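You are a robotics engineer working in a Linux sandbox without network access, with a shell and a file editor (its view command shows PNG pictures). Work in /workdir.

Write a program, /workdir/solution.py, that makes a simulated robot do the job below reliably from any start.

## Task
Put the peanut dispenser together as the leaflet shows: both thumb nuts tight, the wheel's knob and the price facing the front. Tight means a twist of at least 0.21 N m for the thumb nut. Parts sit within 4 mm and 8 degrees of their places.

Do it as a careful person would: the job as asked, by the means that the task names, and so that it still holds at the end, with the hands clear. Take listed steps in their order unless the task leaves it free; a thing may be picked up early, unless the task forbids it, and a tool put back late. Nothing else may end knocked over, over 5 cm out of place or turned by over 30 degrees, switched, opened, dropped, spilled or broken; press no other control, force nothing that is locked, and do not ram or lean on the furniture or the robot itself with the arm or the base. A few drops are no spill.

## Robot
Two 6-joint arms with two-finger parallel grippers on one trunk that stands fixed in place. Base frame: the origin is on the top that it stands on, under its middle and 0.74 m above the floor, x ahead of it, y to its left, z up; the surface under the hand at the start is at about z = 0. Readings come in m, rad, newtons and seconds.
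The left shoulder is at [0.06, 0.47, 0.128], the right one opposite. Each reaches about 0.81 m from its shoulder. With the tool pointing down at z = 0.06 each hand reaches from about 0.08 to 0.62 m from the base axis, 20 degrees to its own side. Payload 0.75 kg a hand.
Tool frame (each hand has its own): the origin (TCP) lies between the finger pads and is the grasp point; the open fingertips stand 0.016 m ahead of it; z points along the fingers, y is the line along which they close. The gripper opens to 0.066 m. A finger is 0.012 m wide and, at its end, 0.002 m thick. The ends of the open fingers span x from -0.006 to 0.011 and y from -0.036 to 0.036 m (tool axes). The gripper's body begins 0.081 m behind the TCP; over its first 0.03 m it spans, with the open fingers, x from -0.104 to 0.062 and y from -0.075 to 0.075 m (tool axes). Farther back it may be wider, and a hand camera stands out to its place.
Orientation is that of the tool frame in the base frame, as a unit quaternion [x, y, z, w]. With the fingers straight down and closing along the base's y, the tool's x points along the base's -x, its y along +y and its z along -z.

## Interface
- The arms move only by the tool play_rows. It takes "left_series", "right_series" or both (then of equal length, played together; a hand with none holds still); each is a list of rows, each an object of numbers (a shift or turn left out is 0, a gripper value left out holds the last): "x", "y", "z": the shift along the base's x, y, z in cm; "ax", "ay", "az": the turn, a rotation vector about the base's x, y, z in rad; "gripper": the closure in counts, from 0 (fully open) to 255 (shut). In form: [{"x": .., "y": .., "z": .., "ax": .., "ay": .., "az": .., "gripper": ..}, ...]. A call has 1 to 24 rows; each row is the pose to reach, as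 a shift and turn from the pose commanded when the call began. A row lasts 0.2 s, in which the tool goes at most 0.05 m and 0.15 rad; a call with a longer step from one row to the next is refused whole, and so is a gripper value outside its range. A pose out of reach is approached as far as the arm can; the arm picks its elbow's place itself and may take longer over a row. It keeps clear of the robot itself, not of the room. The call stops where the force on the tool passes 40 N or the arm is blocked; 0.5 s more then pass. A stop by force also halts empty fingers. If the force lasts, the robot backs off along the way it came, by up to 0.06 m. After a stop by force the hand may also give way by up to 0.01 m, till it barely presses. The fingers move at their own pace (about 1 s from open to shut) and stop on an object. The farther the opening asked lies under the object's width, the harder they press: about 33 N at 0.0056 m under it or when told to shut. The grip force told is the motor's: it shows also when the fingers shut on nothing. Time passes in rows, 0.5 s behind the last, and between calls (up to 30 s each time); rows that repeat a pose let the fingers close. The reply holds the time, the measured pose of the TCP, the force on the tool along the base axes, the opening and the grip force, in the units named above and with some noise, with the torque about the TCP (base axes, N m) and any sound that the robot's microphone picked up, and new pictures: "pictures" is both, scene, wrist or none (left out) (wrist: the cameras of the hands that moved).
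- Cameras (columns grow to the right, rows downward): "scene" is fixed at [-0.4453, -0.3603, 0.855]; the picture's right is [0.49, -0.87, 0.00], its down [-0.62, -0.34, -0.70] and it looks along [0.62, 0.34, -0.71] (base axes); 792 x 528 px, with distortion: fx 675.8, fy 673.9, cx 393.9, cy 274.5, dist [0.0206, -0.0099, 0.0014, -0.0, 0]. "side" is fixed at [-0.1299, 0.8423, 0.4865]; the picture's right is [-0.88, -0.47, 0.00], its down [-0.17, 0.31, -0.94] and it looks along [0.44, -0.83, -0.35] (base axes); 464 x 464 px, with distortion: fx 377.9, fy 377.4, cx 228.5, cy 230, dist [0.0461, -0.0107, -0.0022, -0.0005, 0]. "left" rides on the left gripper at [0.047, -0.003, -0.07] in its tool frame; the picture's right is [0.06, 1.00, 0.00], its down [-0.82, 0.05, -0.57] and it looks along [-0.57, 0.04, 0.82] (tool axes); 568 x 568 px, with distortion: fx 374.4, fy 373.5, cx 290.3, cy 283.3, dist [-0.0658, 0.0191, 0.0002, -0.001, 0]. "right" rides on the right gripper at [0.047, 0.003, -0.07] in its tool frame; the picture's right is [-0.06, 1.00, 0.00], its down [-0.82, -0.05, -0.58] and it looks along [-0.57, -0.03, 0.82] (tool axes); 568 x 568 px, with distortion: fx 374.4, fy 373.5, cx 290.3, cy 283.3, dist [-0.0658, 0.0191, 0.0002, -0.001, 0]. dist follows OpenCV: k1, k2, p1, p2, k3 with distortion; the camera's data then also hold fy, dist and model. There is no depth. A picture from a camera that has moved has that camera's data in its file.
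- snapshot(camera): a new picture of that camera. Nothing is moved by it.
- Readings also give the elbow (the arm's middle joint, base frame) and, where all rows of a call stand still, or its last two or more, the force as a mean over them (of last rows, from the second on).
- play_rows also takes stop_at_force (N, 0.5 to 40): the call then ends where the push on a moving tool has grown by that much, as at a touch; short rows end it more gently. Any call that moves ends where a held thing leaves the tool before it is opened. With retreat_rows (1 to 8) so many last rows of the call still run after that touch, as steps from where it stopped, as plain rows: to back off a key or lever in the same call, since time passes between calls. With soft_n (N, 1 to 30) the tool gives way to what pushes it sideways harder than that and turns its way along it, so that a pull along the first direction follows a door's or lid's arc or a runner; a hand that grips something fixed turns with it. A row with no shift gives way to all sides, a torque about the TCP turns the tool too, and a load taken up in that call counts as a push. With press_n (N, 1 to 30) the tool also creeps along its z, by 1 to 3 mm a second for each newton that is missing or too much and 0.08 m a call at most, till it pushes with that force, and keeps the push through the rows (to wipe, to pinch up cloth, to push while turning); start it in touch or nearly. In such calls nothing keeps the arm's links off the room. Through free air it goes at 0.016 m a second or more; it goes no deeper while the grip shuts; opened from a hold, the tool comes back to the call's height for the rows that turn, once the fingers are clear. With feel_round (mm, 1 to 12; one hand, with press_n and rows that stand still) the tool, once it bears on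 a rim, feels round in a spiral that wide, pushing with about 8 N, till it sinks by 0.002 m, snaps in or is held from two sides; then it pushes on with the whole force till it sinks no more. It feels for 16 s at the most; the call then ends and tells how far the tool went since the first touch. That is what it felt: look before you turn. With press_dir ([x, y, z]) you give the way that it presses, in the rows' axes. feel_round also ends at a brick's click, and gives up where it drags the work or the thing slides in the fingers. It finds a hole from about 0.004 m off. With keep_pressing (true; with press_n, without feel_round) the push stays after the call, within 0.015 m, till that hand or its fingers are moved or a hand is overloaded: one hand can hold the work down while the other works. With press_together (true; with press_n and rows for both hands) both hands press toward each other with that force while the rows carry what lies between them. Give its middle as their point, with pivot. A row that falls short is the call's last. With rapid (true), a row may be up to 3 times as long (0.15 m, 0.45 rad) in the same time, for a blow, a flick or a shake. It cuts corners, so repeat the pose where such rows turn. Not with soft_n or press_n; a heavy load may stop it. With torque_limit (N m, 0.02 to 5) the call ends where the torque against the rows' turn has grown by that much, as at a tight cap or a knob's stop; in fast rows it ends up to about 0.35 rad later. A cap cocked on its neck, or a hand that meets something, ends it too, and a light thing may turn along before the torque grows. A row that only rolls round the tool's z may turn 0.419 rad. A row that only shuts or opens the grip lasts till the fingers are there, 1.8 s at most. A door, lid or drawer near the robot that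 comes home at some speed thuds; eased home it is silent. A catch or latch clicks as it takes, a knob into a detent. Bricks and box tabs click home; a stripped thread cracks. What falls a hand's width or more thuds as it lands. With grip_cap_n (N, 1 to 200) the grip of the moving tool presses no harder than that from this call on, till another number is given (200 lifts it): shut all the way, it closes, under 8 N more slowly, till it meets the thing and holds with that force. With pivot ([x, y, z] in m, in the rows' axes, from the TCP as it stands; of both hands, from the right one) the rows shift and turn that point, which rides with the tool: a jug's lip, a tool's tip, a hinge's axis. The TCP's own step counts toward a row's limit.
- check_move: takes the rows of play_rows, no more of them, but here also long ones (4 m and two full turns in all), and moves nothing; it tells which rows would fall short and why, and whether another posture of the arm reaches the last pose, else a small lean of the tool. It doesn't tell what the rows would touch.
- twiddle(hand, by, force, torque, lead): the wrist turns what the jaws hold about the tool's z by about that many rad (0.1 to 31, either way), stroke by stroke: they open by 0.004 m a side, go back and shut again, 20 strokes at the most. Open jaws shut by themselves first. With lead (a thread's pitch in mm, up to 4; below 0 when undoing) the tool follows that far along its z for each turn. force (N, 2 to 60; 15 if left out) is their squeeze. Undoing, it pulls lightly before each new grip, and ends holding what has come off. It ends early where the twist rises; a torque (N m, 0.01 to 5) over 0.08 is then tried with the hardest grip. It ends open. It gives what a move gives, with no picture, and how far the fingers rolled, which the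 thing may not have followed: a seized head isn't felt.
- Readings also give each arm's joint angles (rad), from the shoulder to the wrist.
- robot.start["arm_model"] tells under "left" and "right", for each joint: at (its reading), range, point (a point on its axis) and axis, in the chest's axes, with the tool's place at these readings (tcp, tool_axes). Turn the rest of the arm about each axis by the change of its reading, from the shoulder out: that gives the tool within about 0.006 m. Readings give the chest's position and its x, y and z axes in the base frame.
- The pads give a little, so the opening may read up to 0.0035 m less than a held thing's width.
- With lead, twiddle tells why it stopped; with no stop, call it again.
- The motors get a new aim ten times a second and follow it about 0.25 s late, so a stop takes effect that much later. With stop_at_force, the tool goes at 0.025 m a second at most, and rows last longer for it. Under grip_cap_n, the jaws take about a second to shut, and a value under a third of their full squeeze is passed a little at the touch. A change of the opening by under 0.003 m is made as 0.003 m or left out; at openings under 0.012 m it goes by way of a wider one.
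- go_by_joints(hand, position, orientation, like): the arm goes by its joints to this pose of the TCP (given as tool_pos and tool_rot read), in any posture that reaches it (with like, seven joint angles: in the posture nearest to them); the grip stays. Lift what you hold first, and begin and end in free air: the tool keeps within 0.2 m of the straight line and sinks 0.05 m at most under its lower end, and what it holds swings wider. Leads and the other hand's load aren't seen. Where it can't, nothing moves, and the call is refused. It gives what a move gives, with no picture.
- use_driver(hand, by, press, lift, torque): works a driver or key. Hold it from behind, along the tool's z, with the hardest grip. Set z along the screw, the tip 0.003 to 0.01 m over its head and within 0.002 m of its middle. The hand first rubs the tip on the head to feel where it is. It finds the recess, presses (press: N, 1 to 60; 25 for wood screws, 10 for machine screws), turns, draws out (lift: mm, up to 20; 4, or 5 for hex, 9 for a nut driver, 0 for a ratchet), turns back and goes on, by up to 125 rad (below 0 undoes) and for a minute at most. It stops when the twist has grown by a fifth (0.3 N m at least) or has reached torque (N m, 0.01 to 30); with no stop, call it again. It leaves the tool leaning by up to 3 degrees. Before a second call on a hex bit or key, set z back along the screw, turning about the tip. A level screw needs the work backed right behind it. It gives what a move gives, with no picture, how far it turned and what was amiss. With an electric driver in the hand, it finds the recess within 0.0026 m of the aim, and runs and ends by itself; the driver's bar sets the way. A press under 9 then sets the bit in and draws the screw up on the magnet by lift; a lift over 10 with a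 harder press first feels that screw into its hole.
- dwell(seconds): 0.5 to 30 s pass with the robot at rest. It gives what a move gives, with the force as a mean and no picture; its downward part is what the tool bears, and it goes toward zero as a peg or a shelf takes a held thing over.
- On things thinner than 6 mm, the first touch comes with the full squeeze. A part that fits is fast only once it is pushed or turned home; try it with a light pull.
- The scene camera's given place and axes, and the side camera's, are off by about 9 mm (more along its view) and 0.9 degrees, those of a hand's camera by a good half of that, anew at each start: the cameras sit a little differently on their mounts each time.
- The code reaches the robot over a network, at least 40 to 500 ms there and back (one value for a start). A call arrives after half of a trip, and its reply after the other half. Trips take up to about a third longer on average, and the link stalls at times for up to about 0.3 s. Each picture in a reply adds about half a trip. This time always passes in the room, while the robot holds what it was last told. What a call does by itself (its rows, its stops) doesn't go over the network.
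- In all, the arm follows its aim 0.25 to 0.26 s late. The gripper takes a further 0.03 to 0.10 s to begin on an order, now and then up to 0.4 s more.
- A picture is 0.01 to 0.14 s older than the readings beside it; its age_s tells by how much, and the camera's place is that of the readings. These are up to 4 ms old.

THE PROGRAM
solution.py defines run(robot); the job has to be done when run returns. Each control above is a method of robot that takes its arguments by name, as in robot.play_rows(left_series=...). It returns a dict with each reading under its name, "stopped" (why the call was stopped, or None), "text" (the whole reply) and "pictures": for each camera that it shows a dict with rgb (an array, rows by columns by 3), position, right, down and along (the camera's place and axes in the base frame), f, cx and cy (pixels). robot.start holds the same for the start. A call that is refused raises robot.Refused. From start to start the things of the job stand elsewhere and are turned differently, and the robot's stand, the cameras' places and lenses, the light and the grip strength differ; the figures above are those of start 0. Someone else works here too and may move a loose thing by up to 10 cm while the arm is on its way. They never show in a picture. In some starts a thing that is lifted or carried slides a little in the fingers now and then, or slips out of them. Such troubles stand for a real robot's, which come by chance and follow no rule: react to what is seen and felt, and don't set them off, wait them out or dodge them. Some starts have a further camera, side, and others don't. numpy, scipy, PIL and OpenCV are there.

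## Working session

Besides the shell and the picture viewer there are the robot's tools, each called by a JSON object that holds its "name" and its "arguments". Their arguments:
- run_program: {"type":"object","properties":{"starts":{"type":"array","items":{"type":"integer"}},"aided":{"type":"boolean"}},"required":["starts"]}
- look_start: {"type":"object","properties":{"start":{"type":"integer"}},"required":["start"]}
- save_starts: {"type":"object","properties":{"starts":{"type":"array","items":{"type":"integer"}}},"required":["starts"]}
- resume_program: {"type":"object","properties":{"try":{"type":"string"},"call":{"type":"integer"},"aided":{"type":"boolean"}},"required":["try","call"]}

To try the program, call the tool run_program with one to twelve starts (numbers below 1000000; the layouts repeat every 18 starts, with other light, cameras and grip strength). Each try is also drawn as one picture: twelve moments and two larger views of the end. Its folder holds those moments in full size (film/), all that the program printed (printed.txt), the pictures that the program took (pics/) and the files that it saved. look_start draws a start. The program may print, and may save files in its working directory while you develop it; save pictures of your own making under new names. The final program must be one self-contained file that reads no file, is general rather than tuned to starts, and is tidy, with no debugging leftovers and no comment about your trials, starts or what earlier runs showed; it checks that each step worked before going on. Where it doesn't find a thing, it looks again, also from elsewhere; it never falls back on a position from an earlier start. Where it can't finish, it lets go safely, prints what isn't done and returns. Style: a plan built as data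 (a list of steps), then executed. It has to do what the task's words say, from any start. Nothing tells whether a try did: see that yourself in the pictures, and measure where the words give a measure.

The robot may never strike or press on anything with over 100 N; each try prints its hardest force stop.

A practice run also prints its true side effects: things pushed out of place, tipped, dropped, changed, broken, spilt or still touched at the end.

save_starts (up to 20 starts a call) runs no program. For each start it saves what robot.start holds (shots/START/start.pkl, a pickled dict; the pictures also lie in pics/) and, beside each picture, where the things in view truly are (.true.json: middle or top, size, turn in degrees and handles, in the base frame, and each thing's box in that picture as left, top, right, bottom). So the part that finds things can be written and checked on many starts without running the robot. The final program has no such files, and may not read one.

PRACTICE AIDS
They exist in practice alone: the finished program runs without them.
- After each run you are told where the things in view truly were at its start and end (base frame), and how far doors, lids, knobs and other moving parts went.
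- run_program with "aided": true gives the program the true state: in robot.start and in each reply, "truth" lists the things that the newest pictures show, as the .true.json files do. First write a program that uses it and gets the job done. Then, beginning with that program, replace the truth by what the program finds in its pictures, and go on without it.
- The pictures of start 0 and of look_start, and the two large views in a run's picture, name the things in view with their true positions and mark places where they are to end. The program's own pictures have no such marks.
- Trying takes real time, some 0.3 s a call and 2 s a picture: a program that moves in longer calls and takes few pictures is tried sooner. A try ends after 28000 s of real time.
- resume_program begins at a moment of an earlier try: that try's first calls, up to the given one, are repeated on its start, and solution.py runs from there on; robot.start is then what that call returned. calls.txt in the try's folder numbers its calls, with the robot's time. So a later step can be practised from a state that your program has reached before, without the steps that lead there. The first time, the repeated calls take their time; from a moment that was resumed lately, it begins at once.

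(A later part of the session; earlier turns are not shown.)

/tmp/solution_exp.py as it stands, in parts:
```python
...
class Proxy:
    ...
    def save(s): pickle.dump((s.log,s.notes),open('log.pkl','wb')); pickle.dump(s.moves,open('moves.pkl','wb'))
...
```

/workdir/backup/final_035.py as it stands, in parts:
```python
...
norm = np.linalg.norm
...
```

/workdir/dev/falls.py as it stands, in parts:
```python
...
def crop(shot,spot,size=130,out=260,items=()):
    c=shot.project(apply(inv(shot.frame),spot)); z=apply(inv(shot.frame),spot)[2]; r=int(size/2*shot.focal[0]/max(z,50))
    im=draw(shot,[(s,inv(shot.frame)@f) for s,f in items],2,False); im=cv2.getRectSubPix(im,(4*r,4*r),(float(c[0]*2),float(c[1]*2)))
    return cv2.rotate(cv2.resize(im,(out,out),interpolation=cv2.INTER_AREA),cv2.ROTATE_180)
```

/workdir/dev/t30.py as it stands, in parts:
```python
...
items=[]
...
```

{"name": "run_program", "arguments": {"starts": [113,121,122,123,124,125,126,127,128,129,130,131]}}

```text
start 113: the program ran to its end; ended at 2101 s after 1270 calls; force stops 0; side effects: none; picture: runs/039_start113/film.png
truly, at the start (base frame, m): catch dish middle [0.264, 0.258, 0.009], turned 171.0 degrees; measuring cup middle [0.261, 0.13, 0.02], turned 178.0 degrees; dispenser bridge middle [0.385, 0.203, 0.022], turned -84.0 degrees; price plate middle [0.454, 0.211, 0.03], turned -84.0 degrees; dispenser spout middle [0.136, -0.289, 0.021], turned 27.0 degrees; wheel housing middle [0.455, -0.318, 0.025], turned -148.0 degrees; paddle wheel middle [0.265, -0.224, 0.017], turned 51.0 degrees; clear hopper middle [0.345, -0.412, 0.054], turned -94.0 degrees; hopper lid middle [0.495, -0.152, 0.017], turned -45.0 degrees; thumb nut middle [0.213, -0.003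, 0.008], turned -2.0 degrees; thumb nut middle [0.154, -0.093, 0.008], turned 176.0 degrees; dispenser foot middle [0.33, -0.03, 0.054], turned -90.0 degrees; drying board middle [0.407, 0.205, 0.009], turned -84.0 degrees; dispenser leaflet middle [0.605, 0.148, 0.133], turned -91.0 degrees; peanut case middle [0.605, -0.36, 0.065], turned -95.0 degrees
truly, at the end (base frame, m): catch dish middle [0.337, -0.029, 0.023], turned 90.0 degrees; measuring cup middle [0.337, -0.027, 0.038], turned -1.0 degrees; dispenser bridge middle [0.336, -0.029, 0.092], turned -91.0 degrees; price plate middle [0.273, 0.033, 0.038], turned -90.0 degrees; dispenser spout middle [0.336, -0.029, 0.091], turned -91.0 degrees; wheel housing middle [0.336, -0.029, 0.129], turned -91.0 degrees; paddle wheel middle [0.328, -0.029, 0.138], turned -91.0 degrees; clear hopper middle [0.336, -0.029, 0.2], turned 89.0 degrees; hopper lid middle [0.336, -0.029, 0.263], turned -91.0 degrees; thumb nut middle [0.337, 0.041, 0.103], turned -32.0 degrees; thumb nut middle [0.336, -0.099, 0.103], turned 59.0 degrees; peanut case middle [0.605, -0.36, 0.065], turned -95.0 degrees; drying board middle [0.408, 0.205, 0.009], turned -83.0 degrees
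The left nut has taken a twist of 0.34 N m.
The right nut has taken a twist of 0.38 N m.
The dispenser is put together.

start 121: the program ran to its end; ended at 1652 s after 953 calls; force stops 0; side effects: none; picture: runs/039_start121/film.png
truly, at the start (base frame, m): catch dish middle [0.24, 0.3, 0.009], turned -135.0 degrees; measuring cup middle [0.132, 0.101, 0.02], turned -96.0 degrees; dispenser bridge middle [0.424, 0.333, 0.022], turned -92.0 degrees; price plate middle [0.494, 0.33, 0.03], turned -92.0 degrees; dispenser spout middle [0.265, -0.121, 0.021], turned -100.0 degrees; wheel housing middle [0.152, -0.294, 0.025], turned 3.0 degrees; paddle wheel middle [0.414, -0.101, 0.017], turned -58.0 degrees; clear hopper middle [0.438, -0.267, 0.054], turned -48.0 degrees; hopper lid middle [0.32, -0.346, 0.017], turned -80.0 degrees; thumb nut middle [0.202, 0.091, 0.008], turned -70.0 degrees; thumb nut middle [0.173, 0.001, 0.008], turned -1.0 degrees; dispenser foot middle [0.33, 0.07, 0.054], turned -90.0 degrees; drying board middle [0.447, 0.332, 0.009], turned -92.0 degrees; peanut case middle [0.605, -0.26, 0.065], turned -95.0 degrees; dispenser leaflet middle [0.664, 0.39, 0.133], turned -85.0 degrees
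truly, at the end (base frame, m): catch dish middle [0.34, 0.07, 0.023], turned -90.0 degrees; measuring cup middle [0.34, 0.07, 0.038], turned -33.0 degrees; dispenser bridge middle [0.341, 0.069, 0.092], turned -90.0 degrees; price plate middle [0.276, 0.132, 0.038], turned -90.0 degrees; dispenser spout middle [0.34, 0.069, 0.091], turned 90.0 degrees; wheel housing middle [0.34, 0.068, 0.129], turned 90.0 degrees; paddle wheel middle [0.332, 0.068, 0.138], turned -89.0 degrees; clear hopper middle [0.34, 0.068, 0.2], turned 90.0 degrees; hopper lid middle [0.34, 0.068, 0.263], turned 91.0 degrees; thumb nut middle [0.34, 0.14, 0.103], turned -164.0 degrees; thumb nut middle [0.34, 0.0, 0.103], turned -2.0 degrees; drying board middle [0.445, 0.332, 0.009], turned -92.0 degrees
The left nut has taken a twist of 0.39 N m.
The right nut has taken a twist of 0.33 N m.
The dispenser is put together.

start 122: the program ran to its end; ended at 1543 s after 871 calls; force stops 0; side effects: none; picture: runs/039_start122/film.png
truly, at the start (base frame, m): catch dish middle [0.154, 0.18, 0.009], turned 49.0 degrees; measuring cup middle [0.104, 0.016, 0.02], turned -97.0 degrees; dispenser bridge middle [0.296, 0.16, 0.022], turned -85.0 degrees; price plate middle [0.365, 0.166, 0.03], turned -85.0 degrees; dispenser spout middle [0.01, -0.132, 0.021], turned 104.0 degrees; wheel housing middle [-0.015, -0.331, 0.025], turned 143.0 degrees; paddle wheel middle [0.301, -0.239, 0.017], turned -70.0 degrees; clear hopper middle [0.242, -0.343, 0.054], turned 167.0 degrees; hopper lid middle [0.317, -0.473, 0.017], turned 50.0 degrees; thumb nut middle [0.151, -0.086, 0.008], turned -10.0 degrees; thumb nut middle [0.16, -0.165, 0.008], turned 20.0 degrees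; peanut case middle [0.555, -0.41, 0.065], turned -95.0 degrees; dispenser leaflet middle [0.539, 0.256, 0.133], turned -87.0 degrees; drying board middle [0.318, 0.162, 0.009], turned -85.0 degrees
truly, at the end (base frame, m): catch dish middle [0.29, -0.079, 0.023], turned 90.0 degrees; measuring cup middle [0.291, -0.079, 0.038], turned -129.0 degrees; dispenser bridge middle [0.289, -0.08, 0.092], turned -90.0 degrees; price plate middle [0.226, -0.018, 0.038], turned -90.0 degrees; dispenser spout middle [0.29, -0.08, 0.091], turned 0.0 degrees; wheel housing middle [0.29, -0.079, 0.129], turned -90.0 degrees; paddle wheel middle [0.282, -0.079, 0.138], turned -90.0 degrees; clear hopper middle [0.291, -0.079, 0.2], turned 90.0 degrees; hopper lid middle [0.291, -0.079, 0.263], turned -90.0 degrees; thumb nut middle [0.29, -0.01, 0.103], turned 147.0 degrees; thumb nut middle [0.29, -0.15, 0.103], turned -93.0 degrees; peanut case middle [0.555, -0.41, 0.065], turned -95.0 degrees; dispenser leaflet middle [0.539, 0.256, 0.133], turned -87.0 degrees; drying board middle [0.317, 0.162, 0.009], turned -85.0 degrees
While trying to tighten the left thumb nut: the nut is not where it was.
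The left nut has taken a twist of 0.36 N m.
The right nut has taken a twist of 0.38 N m.
The dispenser is put together.

start 123: the program ran to its end; ended at 1679 s after 1030 calls; force stops 0; side effects: none; picture: runs/039_start123/film.png
truly, at the start (base frame, m): catch dish middle [0.131, 0.113, 0.009], turned 166.0 degrees; measuring cup middle [0.455, -0.119, 0.02], turned -162.0 degrees; dispenser bridge middle [0.309, 0.198, 0.022], turned -80.0 degrees; price plate middle [0.378, 0.209, 0.03], turned -80.0 degrees; dispenser spout middle [0.163, -0.122, 0.021], turned -78.0 degrees; wheel housing middle [0.063, -0.286, 0.025], turned 63.0 degrees; paddle wheel middle [0.288, -0.229, 0.017], turned 124.0 degrees; clear hopper middle [0.436, -0.246, 0.054], turned -133.0 degrees; hopper lid middle [0.319, -0.459, 0.017], turned -92.0 degrees; thumb nut middle [0.2, -0.002, 0.008], turned -99.0 degrees; thumb nut middle [0.149, -0.027, 0.008], turned 15.0 degrees; dispenser foot middle [0.33, -0.03, 0.054], turned -90.0 degrees; drying board middle [0.331, 0.201, 0.009], turned -80.0 degrees; peanut case middle [0.605, -0.36, 0.065], turned -95.0 degrees; dispenser leaflet middle [0.611, 0.237, 0.133], turned -93.0 degrees
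truly, at the end (base frame, m): catch dish middle [0.34, -0.031, 0.023], turned -91.0 degrees; measuring cup middle [0.34, -0.029, 0.038], turned -166.0 degrees; dispenser bridge middle [0.34, -0.032, 0.092], turned -91.0 degrees; price plate middle [0.276, 0.031, 0.038], turned -90.0 degrees; dispenser spout middle [0.34, -0.031, 0.091], turned 89.0 degrees; wheel housing middle [0.34, -0.031, 0.129], turned 89.0 degrees; paddle wheel middle [0.332, -0.03, 0.138], turned -91.0 degrees; clear hopper middle [0.34, -0.03, 0.2], turned -91.0 degrees; hopper lid middle [0.341, -0.03, 0.263], turned 89.0 degrees; thumb nut middle [0.34, 0.039, 0.103], turned -122.0 degrees; thumb nut middle [0.339, -0.101, 0.103], turned -144.0 degrees; drying board middle [0.332, 0.202, 0.009], turned -80.0 degrees; peanut case middle [0.605, -0.36, 0.065], turned -95.0 degrees
The left nut has taken a twist of 0.34 N m.
The right nut has taken a twist of 0.32 N m.
The dispenser is put together.

start 124: the program ran to its end; ended at 1420 s after 797 calls; force stops 0; side effects: none; picture: runs/039_start124/film.png
truly, at the start (base frame, m): catch dish middle [0.098, 0.092, 0.009], turned 171.0 degrees; measuring cup middle [0.151, -0.298, 0.02], turned 48.0 degrees; dispenser bridge middle [0.278, 0.2, 0.022], turned -61.0 degrees; price plate middle [0.339, 0.234, 0.03], turned -61.0 degrees; dispenser spout middle [0.436, -0.191, 0.021], turned -26.0 degrees; wheel housing middle [0.207, -0.377, 0.025], turned 86.0 degrees; paddle wheel middle [0.141, -0.191, 0.017], turned -75.0 degrees; clear hopper middle [0.388, -0.35, 0.054], turned -100.0 degrees; hopper lid middle [0.363, -0.519, 0.017], turned -74.0 degrees; thumb nut middle [0.135, 0.002, 0.008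], turned -100.0 degrees; thumb nut middle [0.124, -0.116, 0.008], turned 90.0 degrees; drying board middle [0.297, 0.211, 0.009], turned -61.0 degrees; dispenser leaflet middle [0.56, 0.186, 0.133], turned -102.0 degrees; peanut case middle [0.555, -0.41, 0.065], turned -95.0 degrees; dispenser foot middle [0.28, -0.08, 0.054], turned -90.0 degrees
truly, at the end (base frame, m): catch dish middle [0.29, -0.079, 0.023], turned 90.0 degrees; measuring cup middle [0.29, -0.079, 0.038], turned -100.0 degrees; dispenser bridge middle [0.289, -0.081, 0.092], turned 90.0 degrees; price plate middle [0.225, -0.018, 0.038], turned -90.0 degrees; dispenser spout middle [0.29, -0.08, 0.091], turned -180.0 degrees; wheel housing middle [0.29, -0.08, 0.129], turned -90.0 degrees; paddle wheel middle [0.282, -0.08, 0.138], turned -90.0 degrees; clear hopper middle [0.29, -0.079, 0.2], turned 90.0 degrees; hopper lid middle [0.29, -0.079, 0.263], turned -90.0 degrees; thumb nut middle [0.29, -0.15, 0.103], turned 156.0 degrees; thumb nut middle [0.29, -0.01, 0.103], turned -91.0 degrees; peanut case middle [0.555, -0.41, 0.065], turned -95.0 degrees; drying board middle [0.297, 0.211, 0.009], turned -61.0 degrees
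The left nut has taken a twist of 0.34 N m.
The right nut has taken a twist of 0.40 N m.
The dispenser is put together.

start 125: the program ran to its end; ended at 1436 s after 825 calls; force stops 0; side effects: none; picture: runs/039_start125/film.png
truly, at the start (base frame, m): catch dish middle [0.073, 0.206, 0.009], turned 136.0 degrees; measuring cup middle [0.144, -0.004, 0.02], turned -89.0 degrees; dispenser bridge middle [0.245, 0.19, 0.022], turned -104.0 degrees; price plate middle [0.313, 0.173, 0.03], turned -104.0 degrees; dispenser spout middle [0.115, -0.313, 0.021], turned -24.0 degrees; wheel housing middle [0.305, -0.34, 0.025], turned -101.0 degrees; paddle wheel middle [0.268, -0.229, 0.017], turned -91.0 degrees; clear hopper middle [0.413, -0.316, 0.054], turned -100.0 degrees; hopper lid middle [0.24, -0.497, 0.017], turned 3.0 degrees; thumb nut middle [0.138, -0.079, 0.008], turned 25.0 degrees; thumb nut middle [0.115, -0.136, 0.008], turned 13.0 degrees; dispenser foot middle [0.28, -0.08, 0.054], turned -90.0 degrees; drying board middle [0.267, 0.185, 0.009], turned -104.0 degrees; dispenser leaflet middle [0.6, 0.171, 0.133], turned -88.0 degrees; peanut case middle [0.555, -0.41, 0.065], turned -95.0 degrees
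truly, at the end (base frame, m): catch dish middle [0.29, -0.08, 0.023], turned 90.0 degrees; measuring cup middle [0.291, -0.079, 0.038], turned -32.0 degrees; dispenser bridge middle [0.291, -0.081, 0.092], turned -90.0 degrees; price plate middle [0.226, -0.018, 0.038], turned -90.0 degrees; dispenser spout middle [0.29, -0.08, 0.091], turned 180.0 degrees; wheel housing middle [0.29, -0.08, 0.129], turned 90.0 degrees; paddle wheel middle [0.282, -0.08, 0.138], turned -90.0 degrees; clear hopper middle [0.29, -0.08, 0.2], turned -91.0 degrees; hopper lid middle [0.29, -0.08, 0.263], turned -90.0 degrees; thumb nut middle [0.29, -0.15, 0.103], turned -79.0 degrees; thumb nut middle [0.29, -0.01, 0.103], turned -146.0 degrees; peanut case middle [0.555, -0.41, 0.065], turned -95.0 degrees; drying board middle [0.268, 0.185, 0.009], turned -104.0 degrees
The left nut has taken a twist of 0.34 N m.
The right nut has taken a twist of 0.40 N m.
The dispenser is put together.

start 126: the program ran to its end; ended at 1678 s after 939 calls; force stops 0; side effects: none; picture: runs/039_start126/film.png
truly, at the start (base frame, m): catch dish middle [0.112, 0.116, 0.009], turned -136.0 degrees; measuring cup middle [0.151, -0.255, 0.02], turned 17.0 degrees; dispenser bridge middle [0.286, 0.174, 0.022], turned -92.0 degrees; price plate middle [0.356, 0.171, 0.03], turned -92.0 degrees; dispenser spout middle [0.509, -0.112, 0.021], turned 99.0 degrees; wheel housing middle [0.038, -0.282, 0.025], turned -108.0 degrees; paddle wheel middle [0.297, -0.225, 0.017], turned 101.0 degrees; clear hopper middle [0.386, -0.381, 0.054], turned 68.0 degrees; hopper lid middle [0.213, -0.414, 0.017], turned -53.0 degrees; thumb nut middle [0.119, -0.015, 0.008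], turned 30.0 degrees; thumb nut middle [0.138, -0.18, 0.008], turned 104.0 degrees; dispenser leaflet middle [0.553, 0.233, 0.133], turned -109.0 degrees; dispenser foot middle [0.28, -0.08, 0.054], turned -90.0 degrees; drying board middle [0.308, 0.173, 0.009], turned -92.0 degrees; peanut case middle [0.555, -0.41, 0.065], turned -95.0 degrees
truly, at the end (base frame, m): catch dish middle [0.284, -0.083, 0.023], turned -89.0 degrees; measuring cup middle [0.283, -0.082, 0.038], turned -41.0 degrees; dispenser bridge middle [0.284, -0.084, 0.092], turned -89.0 degrees; price plate middle [0.218, -0.024, 0.038], turned -88.0 degrees; dispenser spout middle [0.284, -0.083, 0.091], turned -179.0 degrees; wheel housing middle [0.284, -0.083, 0.129], turned -89.0 degrees; paddle wheel middle [0.277, -0.083, 0.138], turned -89.0 degrees; clear hopper middle [0.284, -0.083, 0.2], turned 91.0 degrees; hopper lid middle [0.284, -0.082, 0.263], turned 91.0 degrees; thumb nut middle [0.286, -0.154, 0.103], turned -77.0 degrees; thumb nut middle [0.282, -0.014, 0.103], turned -55.0 degrees; peanut case middle [0.555, -0.41, 0.065], turned -95.0 degrees; dispenser leaflet middle [0.553, 0.233, 0.133], turned -109.0 degrees; drying board middle [0.306, 0.174, 0.009], turned -92.0 degrees
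The left nut has taken a twist of 0.33 N m.
The right nut has taken a twist of 0.32 N m.
While trying to lay the wheel in the notches, knob to the front: the wheel is not where it was.
The dispenser is put together.

start 127: the program ran to its end; ended at 1571 s after 869 calls; force stops 0; side effects: none; picture: runs/039_start127/film.png
truly, at the start (base frame, m): catch dish middle [0.179, 0.127, 0.009], turned -137.0 degrees; measuring cup middle [0.219, -0.208, 0.02], turned 114.0 degrees; dispenser bridge middle [0.379, 0.223, 0.022], turned -112.0 degrees; price plate middle [0.443, 0.196, 0.03], turned -112.0 degrees; dispenser spout middle [0.141, -0.214, 0.021], turned -86.0 degrees; wheel housing middle [0.269, -0.385, 0.025], turned 130.0 degrees; paddle wheel middle [0.312, -0.212, 0.017], turned 157.0 degrees; clear hopper middle [0.468, -0.127, 0.054], turned 90.0 degrees; hopper lid middle [0.42, -0.344, 0.017], turned -142.0 degrees; thumb nut middle [0.184, 0.022, 0.008], turned -22.0 degrees; thumb nut middle [0.2, -0.074, 0.008], turned 35.0 degrees; dispenser foot middle [0.33, -0.03, 0.054], turned -90.0 degrees; drying board middle [0.4, 0.214, 0.009], turned -112.0 degrees; dispenser leaflet middle [0.636, 0.292, 0.133], turned -93.0 degrees; peanut case middle [0.605, -0.36, 0.065], turned -95.0 degrees
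truly, at the end (base frame, m): catch dish middle [0.34, -0.03, 0.023], turned 90.0 degrees; measuring cup middle [0.341, -0.029, 0.038], turned 0.0 degrees; dispenser bridge middle [0.34, -0.03, 0.092], turned -90.0 degrees; price plate middle [0.276, 0.032, 0.038], turned -90.0 degrees; dispenser spout middle [0.341, -0.029, 0.091], turned 180.0 degrees; wheel housing middle [0.341, -0.029, 0.129], turned -90.0 degrees; paddle wheel middle [0.333, -0.029, 0.138], turned -90.0 degrees; clear hopper middle [0.34, -0.029, 0.2], turned 90.0 degrees; hopper lid middle [0.34, -0.029, 0.263], turned -90.0 degrees; thumb nut middle [0.34, 0.04, 0.103], turned 5.0 degrees; thumb nut middle [0.34, -0.1, 0.103], turned -78.0 degrees; drying board middle [0.399, 0.215, 0.009], turned -112.0 degrees; peanut case middle [0.605, -0.36, 0.065], turned -95.0 degrees
The left nut has taken a twist of 0.35 N m.
The right nut has taken a twist of 0.38 N m.
The dispenser is put together.

start 128: the program ran to its end; ended at 1640 s after 856 calls; force stops 0; side effects: none; picture: runs/039_start128/film.png
truly, at the start (base frame, m): catch dish middle [0.373, 0.137, 0.009], turned 62.0 degrees; measuring cup middle [0.176, -0.228, 0.02], turned -8.0 degrees; dispenser bridge middle [0.207, 0.197, 0.022], turned -86.0 degrees; price plate middle [0.277, 0.202, 0.03], turned -86.0 degrees; dispenser spout middle [0.495, -0.169, 0.021], turned -108.0 degrees; wheel housing middle [0.159, -0.349, 0.025], turned -160.0 degrees; paddle wheel middle [0.267, -0.267, 0.017], turned -104.0 degrees; clear hopper middle [0.34, -0.401, 0.054], turned 112.0 degrees; hopper lid middle [0.213, -0.526, 0.017], turned -106.0 degrees; thumb nut middle [0.098, -0.009, 0.008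], turned -58.0 degrees; thumb nut middle [0.178, -0.093, 0.008], turned 2.0 degrees; dispenser foot middle [0.28, -0.08, 0.054], turned -90.0 degrees; peanut case middle [0.555, -0.41, 0.065], turned -95.0 degrees; drying board middle [0.229, 0.198, 0.009], turned -86.0 degrees; dispenser leaflet middle [0.595, 0.152, 0.133], turned -87.0 degrees
truly, at the end (base frame, m): catch dish middle [0.288, -0.081, 0.023], turned 90.0 degrees; measuring cup middle [0.289, -0.082, 0.038], turned -98.0 degrees; dispenser bridge middle [0.288, -0.08, 0.092], turned -91.0 degrees; price plate middle [0.225, -0.018, 0.038], turned -91.0 degrees; dispenser spout middle [0.288, -0.08, 0.091], turned -91.0 degrees; wheel housing middle [0.288, -0.08, 0.129], turned 89.0 degrees; paddle wheel middle [0.281, -0.08, 0.138], turned -91.0 degrees; clear hopper middle [0.289, -0.081, 0.2], turned -91.0 degrees; hopper lid middle [0.289, -0.081, 0.263], turned 89.0 degrees; thumb nut middle [0.287, -0.151, 0.103], turned 154.0 degrees; thumb nut middle [0.289, -0.011, 0.103], turned 79.0 degrees; peanut case middle [0.555, -0.41, 0.065], turned -95.0 degrees; drying board middle [0.23, 0.198, 0.009], turned -86.0 degrees
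The left nut has taken a twist of 0.31 N m.
The right nut has taken a twist of 0.32 N m.
The dispenser is put together.

start 129: the program ran to its end; ended at 1287 s after 721 calls; force stops 0; side effects: none; picture: runs/039_start129/film.png
truly, at the start (base frame, m): catch dish middle [0.088, 0.106, 0.009], turned -54.0 degrees; measuring cup middle [0.021, -0.231, 0.02], turned -41.0 degrees; dispenser bridge middle [0.27, 0.176, 0.022], turned -83.0 degrees; price plate middle [0.339, 0.185, 0.03], turned -83.0 degrees; dispenser spout middle [0.368, -0.265, 0.021], turned -107.0 degrees; wheel housing middle [0.48, -0.188, 0.025], turned -117.0 degrees; paddle wheel middle [0.266, -0.253, 0.017], turned 43.0 degrees; clear hopper middle [0.393, -0.417, 0.054], turned -89.0 degrees; hopper lid middle [0.228, -0.388, 0.017], turned -59.0 degrees; thumb nut middle [0.111, -0.007, 0.008], turned -45.0 degrees; thumb nut middle [0.113, -0.144, 0.008], turned 13.0 degrees; dispenser leaflet middle [0.528, 0.246, 0.133], turned -77.0 degrees; peanut case middle [0.555, -0.41, 0.065], turned -95.0 degrees; drying board middle [0.292, 0.179, 0.009], turned -83.0 degrees; dispenser foot middle [0.28, -0.08, 0.054], turned -90.0 degrees
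truly, at the end (base frame, m): catch dish middle [0.29, -0.079, 0.023], turned -90.0 degrees; measuring cup middle [0.289, -0.08, 0.038], turned -102.0 degrees; dispenser bridge middle [0.291, -0.081, 0.092], turned -90.0 degrees; price plate middle [0.226, -0.018, 0.038], turned -90.0 degrees; dispenser spout middle [0.29, -0.08, 0.091], turned 90.0 degrees; wheel housing middle [0.29, -0.08, 0.129], turned -90.0 degrees; paddle wheel middle [0.282, -0.079, 0.138], turned -90.0 degrees; clear hopper middle [0.29, -0.079, 0.2], turned 90.0 degrees; hopper lid middle [0.289, -0.079, 0.263], turned 90.0 degrees; thumb nut middle [0.29, -0.15, 0.103], turned -174.0 degrees; thumb nut middle [0.29, -0.01, 0.103], turned -159.0 degrees; peanut case middle [0.555, -0.41, 0.065], turned -95.0 degrees; dispenser leaflet middle [0.528, 0.246, 0.133], turned -77.0 degrees; drying board middle [0.29, 0.179, 0.009], turned -83.0 degrees
The left nut has taken a twist of 0.41 N m.
The right nut has taken a twist of 0.34 N m.
The dispenser is put together.

start 130: the program ran to its end; ended at 1717 s after 944 calls; force stops 0; side effects: none; picture: runs/039_start130/film.png
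truly, at the start (base frame, m): catch dish middle [0.117, 0.173, 0.009], turned -37.0 degrees; measuring cup middle [0.157, 0.001, 0.02], turned -110.0 degrees; dispenser bridge middle [0.294, 0.191, 0.022], turned -75.0 degrees; price plate middle [0.362, 0.209, 0.03], turned -75.0 degrees; dispenser spout middle [0.172, -0.245, 0.021], turned 111.0 degrees; wheel housing middle [-0.009, -0.332, 0.025], turned 3.0 degrees; paddle wheel middle [0.314, -0.23, 0.017], turned -75.0 degrees; clear hopper middle [0.361, -0.405, 0.054], turned 71.0 degrees; hopper lid middle [0.224, -0.48, 0.017], turned -84.0 degrees; thumb nut middle [0.147, -0.083, 0.008], turned 9.0 degrees; thumb nut middle [0.142, -0.161, 0.008], turned -4.0 degrees; peanut case middle [0.555, -0.41, 0.065], turned -95.0 degrees; drying board middle [0.316, 0.197, 0.009], turned -75.0 degrees; dispenser leaflet middle [0.557, 0.131, 0.133], turned -96.0 degrees
truly, at the end (base frame, m): catch dish middle [0.279, -0.093, 0.023], turned -88.0 degrees; measuring cup middle [0.279, -0.092, 0.038], turned -21.0 degrees; dispenser bridge middle [0.278, -0.093, 0.092], turned 92.0 degrees; price plate middle [0.213, -0.034, 0.038], turned -88.0 degrees; dispenser spout middle [0.279, -0.093, 0.091], turned 1.0 degrees; wheel housing middle [0.279, -0.093, 0.129], turned 91.0 degrees; paddle wheel middle [0.271, -0.093, 0.138], turned -89.0 degrees; clear hopper middle [0.28, -0.093, 0.2], turned -89.0 degrees; hopper lid middle [0.28, -0.093, 0.263], turned 91.0 degrees; thumb nut middle [0.281, -0.163, 0.103], turned -79.0 degrees; thumb nut middle [0.277, -0.023, 0.103], turned 157.0 degrees; peanut case middle [0.555, -0.41, 0.065], turned -95.0 degrees; drying board middle [0.314, 0.196, 0.009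], turned -75.0 degrees
While trying to tighten the left thumb nut: the right arm stopped: stopped in row 2 (right hand): the held thing left the tool; the commanded pose is now the measured one.
While trying to tighten the left thumb nut: the right arm stopped: stopped in row 1 (right hand): the held thing left the tool; the commanded pose is now the measured one.
The left nut has taken a twist of 0.43 N m.
While trying to tighten the right thumb nut: the right arm stopped: stopped in row 2 (right hand): the held thing left the tool; the commanded pose is now the measured one.
The right nut has taken a twist of 0.34 N m.
The dispenser is put together.

start 131: the program ran to its end; ended at 1924 s after 970 calls; force stops 0; side effects: none; picture: runs/039_start131/film.png
truly, at the start (base frame, m): catch dish middle [0.264, 0.258, 0.009], turned 171.0 degrees; measuring cup middle [0.261, 0.13, 0.02], turned 178.0 degrees; dispenser bridge middle [0.385, 0.203, 0.022], turned -84.0 degrees; price plate middle [0.454, 0.211, 0.03], turned -84.0 degrees; dispenser spout middle [0.136, -0.289, 0.021], turned 27.0 degrees; wheel housing middle [0.455, -0.318, 0.025], turned -148.0 degrees; paddle wheel middle [0.265, -0.224, 0.017], turned 51.0 degrees; clear hopper middle [0.345, -0.412, 0.054], turned -94.0 degrees; hopper lid middle [0.495, -0.152, 0.017], turned -45.0 degrees; thumb nut middle [0.213, -0.003, 0.008], turned -2.0 degrees; thumb nut middle [0.154, -0.093, 0.008], turned 176.0 degrees; dispenser foot middle [0.33, -0.03, 0.054], turned -90.0 degrees; drying board middle [0.407, 0.205, 0.009], turned -84.0 degrees; dispenser leaflet middle [0.605, 0.148, 0.133], turned -91.0 degrees; peanut case middle [0.605, -0.36, 0.065], turned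 -95.0 degrees
truly, at the end (base frame, m): catch dish middle [0.34, -0.03, 0.023], turned 90.0 degrees; measuring cup middle [0.34, -0.028, 0.038], turned -7.0 degrees; dispenser bridge middle [0.339, -0.03, 0.092], turned -90.0 degrees; price plate middle [0.276, 0.032, 0.038], turned -90.0 degrees; dispenser spout middle [0.34, -0.029, 0.091], turned -90.0 degrees; wheel housing middle [0.339, -0.029, 0.129], turned -90.0 degrees; paddle wheel middle [0.331, -0.028, 0.138], turned -90.0 degrees; clear hopper middle [0.34, -0.028, 0.2], turned 91.0 degrees; hopper lid middle [0.34, -0.028, 0.263], turned -89.0 degrees; thumb nut middle [0.34, -0.1, 0.103], turned -2.0 degrees; thumb nut middle [0.339, 0.04, 0.103], turned 150.0 degrees; drying board middle [0.406, 0.205, 0.009], turned -83.0 degrees; peanut case middle [0.605, -0.36, 0.065], turned -95.0 degrees
While trying to set the dish between the foot's brackets: the left arm stopped: stopped in row 1 (left hand): the held thing left the tool; the commanded pose is now the measured one.
While trying to tighten the left thumb nut: the nut is not where it was.
The left nut has taken a twist of 0.33 N m.
The right nut has taken a twist of 0.39 N m.
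The dispenser is put together.
```

```bash
cd /workdir && cmp solution.py backup/final_035.py && echo same; ls runs | tail -30; ls runs/039_start130; cat runs/039_start130/printed.txt
```

```text
same
031_start107
031_start108
031_start97
031_start98
031_start99
032_start99
033_start109
033_start110
033_start111
033_start112
033_start113
033_start114
033_start115
033_start116
033_start117
033_start118
033_start119
033_start120
039_start113
039_start121
039_start122
039_start123
039_start124
039_start125
039_start126
039_start127
039_start128
039_start129
039_start130
039_start131
calls.txt
film
film.png
pics
printed.txt
solution.py
While trying to tighten the left thumb nut: the right arm stopped: stopped in row 2 (right hand): the held thing left the tool; the commanded pose is now the measured one.
While trying to tighten the left thumb nut: the right arm stopped: stopped in row 1 (right hand): the held thing left the tool; the commanded pose is now the measured one.
The left nut has taken a twist of 0.43 N m.
While trying to tighten the right thumb nut: the right arm stopped: stopped in row 2 (right hand): the held thing left the tool; the commanded pose is now the measured one.
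The right nut has taken a twist of 0.34 N m.
The dispenser is put together.
```

View /workdir/runs/039_start130/film.png

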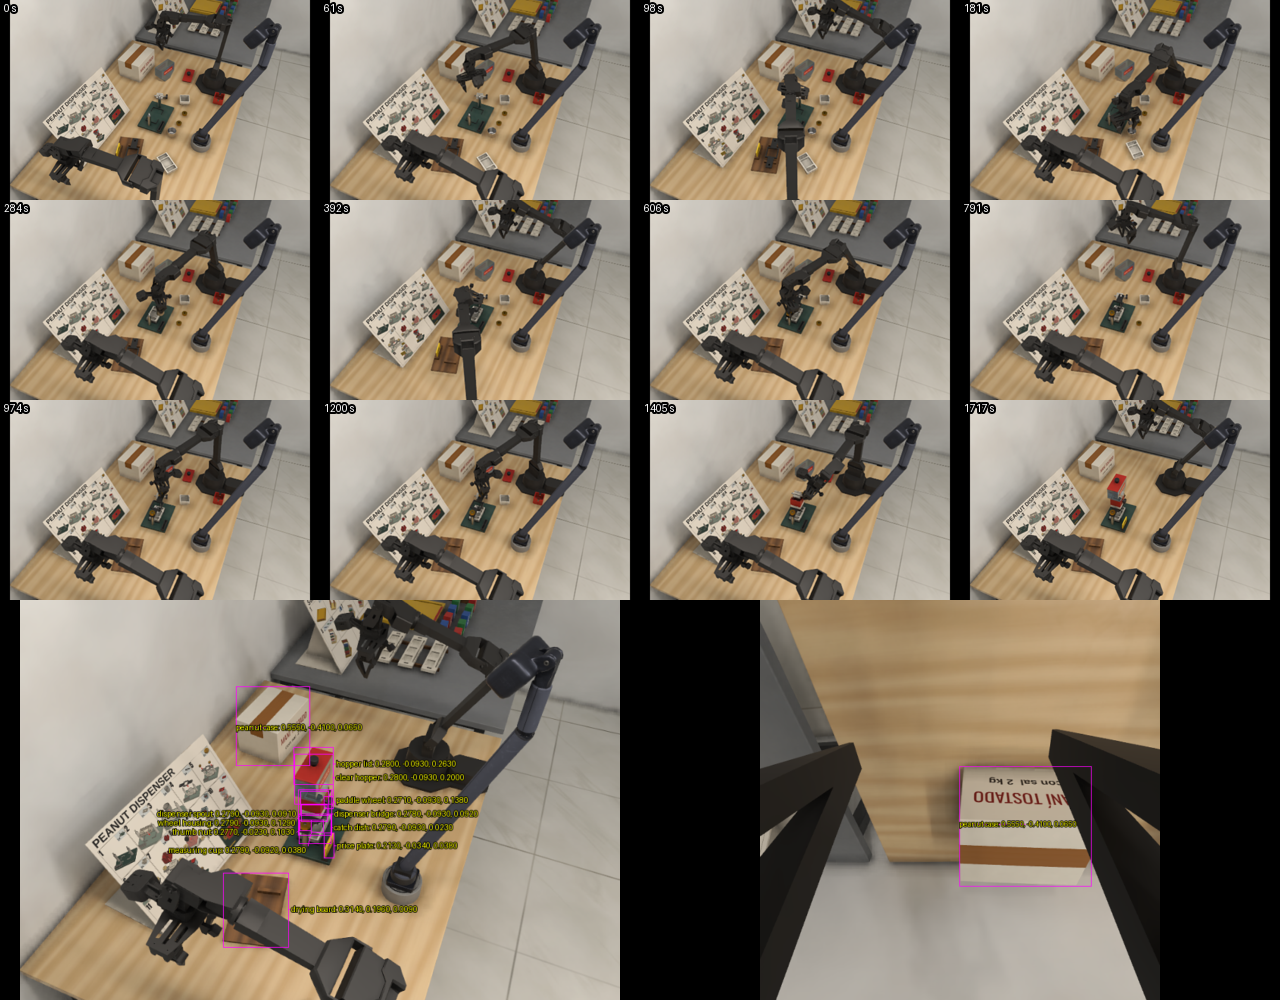

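```bash
cd /workdir
cat > /tmp/chk.py <<'EOF'
import numpy as np
# true ends (mm, deg) as the run reported them: dish cup bridge plate spout housing wheel hopper lid nut nut
E={
113:[(337,-29,23,90),(337,-27,38,-1),(336,-29,92,-91),(273,33,38,-90),(336,-29,91,-91),(336,-29,129,-91),(328,-29,138,-91),(336,-29,200,89),(336,-29,263,-91),(337,41,103,0),(336,-99,103,0)],
121:[(340,70,23,-90),(340,70,38,0),(341,69,92,-90),(276,132,38,-90),(340,69,91,90),(340,68,129,90),(332,68,138,-89),(340,68,200,90),(340,68,263,91),(340,140,103,0),(340,0,103,0)],
122:[(290,-79,23,90),(291,-79,38,0),(289,-80,92,-90),(226,-18,38,-90),(290,-80,91,0),(290,-79,129,-90),(282,-79,138,-90),(291,-79,200,90),(291,-79,263,-90),(290,-10,103,0),(290,-150,103,0)],
123:[(340,-31,23,-91),(340,-29,38,0),(340,-32,92,-91),(276,31,38,-90),(340,-31,91,89),(340,-31,129,89),(332,-30,138,-91),(340,-30,200,-91),(341,-30,263,89),(340,39,103,0),(339,-101,103,0)],
124:[(290,-79,23,90),(290,-79,38,0),(289,-81,92,90),(225,-18,38,-90),(290,-80,91,-180),(290,-80,129,-90),(282,-80,138,-90),(290,-79,200,90),(290,-79,263,-90),(290,-10,103,0),(290,-150,103,0)],
125:[(290,-80,23,90),(291,-79,38,0),(291,-81,92,-90),(226,-18,38,-90),(290,-80,91,180),(290,-80,129,90),(282,-80,138,-90),(290,-80,200,-91),(290,-80,263,-90),(290,-10,103,0),(290,-150,103,0)],
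126:[(284,-83,23,-89),(283,-82,38,0),(284,-84,92,-89),(218,-24,38,-88),(284,-83,91,-179),(284,-83,129,-89),(277,-83,138,-89),(284,-83,200,91),(284,-82,263,91),(282,-14,103,0),(286,-154,103,0)],
127:[(340,-30,23,90),(341,-29,38,0),(340,-30,92,-90),(276,32,38,-90),(341,-29,91,180),(341,-29,129,-90),(333,-29,138,-90),(340,-29,200,90),(340,-29,263,-90),(340,40,103,0),(340,-100,103,0)],
128:[(288,-81,23,90),(289,-82,38,0),(288,-80,92,-91),(225,-18,38,-91),(288,-80,91,-91),(288,-80,129,89),(281,-80,138,-91),(289,-81,200,-91),(289,-81,263,89),(289,-11,103,0),(287,-151,103,0)],
129:[(290,-79,23,-90),(289,-80,38,0),(291,-81,92,-90),(226,-18,38,-90),(290,-80,91,90),(290,-80,129,-90),(282,-79,138,-90),(290,-79,200,90),(289,-79,263,90),(290,-10,103,0),(290,-150,103,0)],
130:[(279,-93,23,-88),(279,-92,38,0),(278,-93,92,92),(213,-34,38,-88),(279,-93,91,1),(279,-93,129,91),(271,-93,138,-89),(280,-93,200,-89),(280,-93,263,91),(277,-23,103,0),(281,-163,103,0)],
131:[(340,-30,23,90),(340,-28,38,0),(339,-30,92,-90),(276,32,38,-90),(340,-29,91,-90),(339,-29,129,-90),(331,-28,138,-90),(340,-28,200,91),(340,-28,263,-89),(339,40,103,0),(340,-100,103,0)]}
names='dish cup bridge plate spout housing wheel hopper lid'.split()
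want=np.array([(0,0,23),(0,0,38),(0,0,92),(-64,62,38),(0,0,91),(0,0,129),(-7,0,138),(0,0,200),(0,0,263)],float)
sym=[180,None,180,360,90,180,360,180,180]
foot0={113:(330,-30),121:(330,70),123:(330,-30),127:(330,-30),131:(330,-30)}
for s,e in E.items():
    e=np.array(e,float); mid=e[9:,:2].mean(0); d=e[9,:2]-e[10,:2]; a=np.arctan2(-d[0],d[1])
    R=np.array([[np.cos(a),-np.sin(a)],[np.sin(a),np.cos(a)]])
    off=np.linalg.norm(np.c_[(e[:9,:2]-mid)@R,e[:9,2]]-want,axis=1)
    ang=[0 if m is None else abs((y+90-np.degrees(a)+m/2)%m-m/2) for y,m in zip(e[:9,3],sym)]
    f=np.array(foot0.get(s,(280,-80)))+(10,0)
    print(s,'worst %.1f mm (%s), %.1f deg; foot slid %.0f mm, turned %.1f deg'%(off.max(),names[off.argmax()],max(ang),np.linalg.norm(mid-f),np.degrees(a)))
EOF
python /tmp/chk.py
python - <<'EOF'
from PIL import Image, ImageDraw
S=[113]+list(range(121,132))
M=Image.new('RGB',(1600,1050))
for i,s in enumerate(S):
    import glob
    fs=sorted(glob.glob(f'/workdir/runs/039_start{s}/film/*'))
    if i==0: print(fs)
    im=Image.open(fs[-1]).convert('RGB'); w,h=im.size
    im=im.crop((int(w*.2),int(h*.12),int(w*.75),int(h*.84))).resize((400,350),Image.LANCZOS)
    ImageDraw.Draw(im).text((4,4),str(s),fill=(255,0,0)); M.paste(im,(i%4*400,i//4*350))
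M.save('/workdir/v/ends039.jpg',quality=90)
EOF
```

```text
113 worst 2.1 mm (cup), 0.6 deg; foot slid 4 mm, turned -0.4 deg
121 worst 2.2 mm (wheel), 1.0 deg; foot slid 0 mm, turned -0.0 deg
122 worst 1.4 mm (cup), 0.0 deg; foot slid 0 mm, turned -0.0 deg
123 worst 2.1 mm (cup), 0.6 deg; foot slid 1 mm, turned -0.4 deg
124 worst 1.4 mm (bridge), 0.0 deg; foot slid 0 mm, turned -0.0 deg
125 worst 1.4 mm (cup), 1.0 deg; foot slid 0 mm, turned -0.0 deg
126 worst 2.2 mm (cup), 0.6 deg; foot slid 7 mm, turned 1.6 deg
127 worst 1.4 mm (cup), 0.0 deg; foot slid 0 mm, turned -0.0 deg
128 worst 1.4 mm (cup), 0.8 deg; foot slid 2 mm, turned -0.8 deg
129 worst 1.4 mm (bridge), 0.0 deg; foot slid 0 mm, turned -0.0 deg
130 worst 1.2 mm (plate), 0.6 deg; foot slid 17 mm, turned 1.6 deg
131 worst 2.5 mm (wheel), 0.6 deg; foot slid 0 mm, turned 0.4 deg
['/workdir/runs/039_start113/film/00_0s.png', '/workdir/runs/039_start113/film/01_63s.png', '/workdir/runs/039_start113/film/02_128s.png', '/workdir/runs/039_start113/film/03_202s.png', '/workdir/runs/039_start113/film/04_314s.png', '/workdir/runs/039_start113/film/05_484s.png', '/workdir/runs/039_start113/film/06_744s.png', '/workdir/runs/039_start113/film/07_914s.png', '/workdir/runs/039_start113/film/08_1135s.png', '/workdir/runs/039_start113/film/09_1396s.png', '/workdir/runs/039_start113/film/10_1717s.png', '/workdir/runs/039_start113/film/11_2101s.png']
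```

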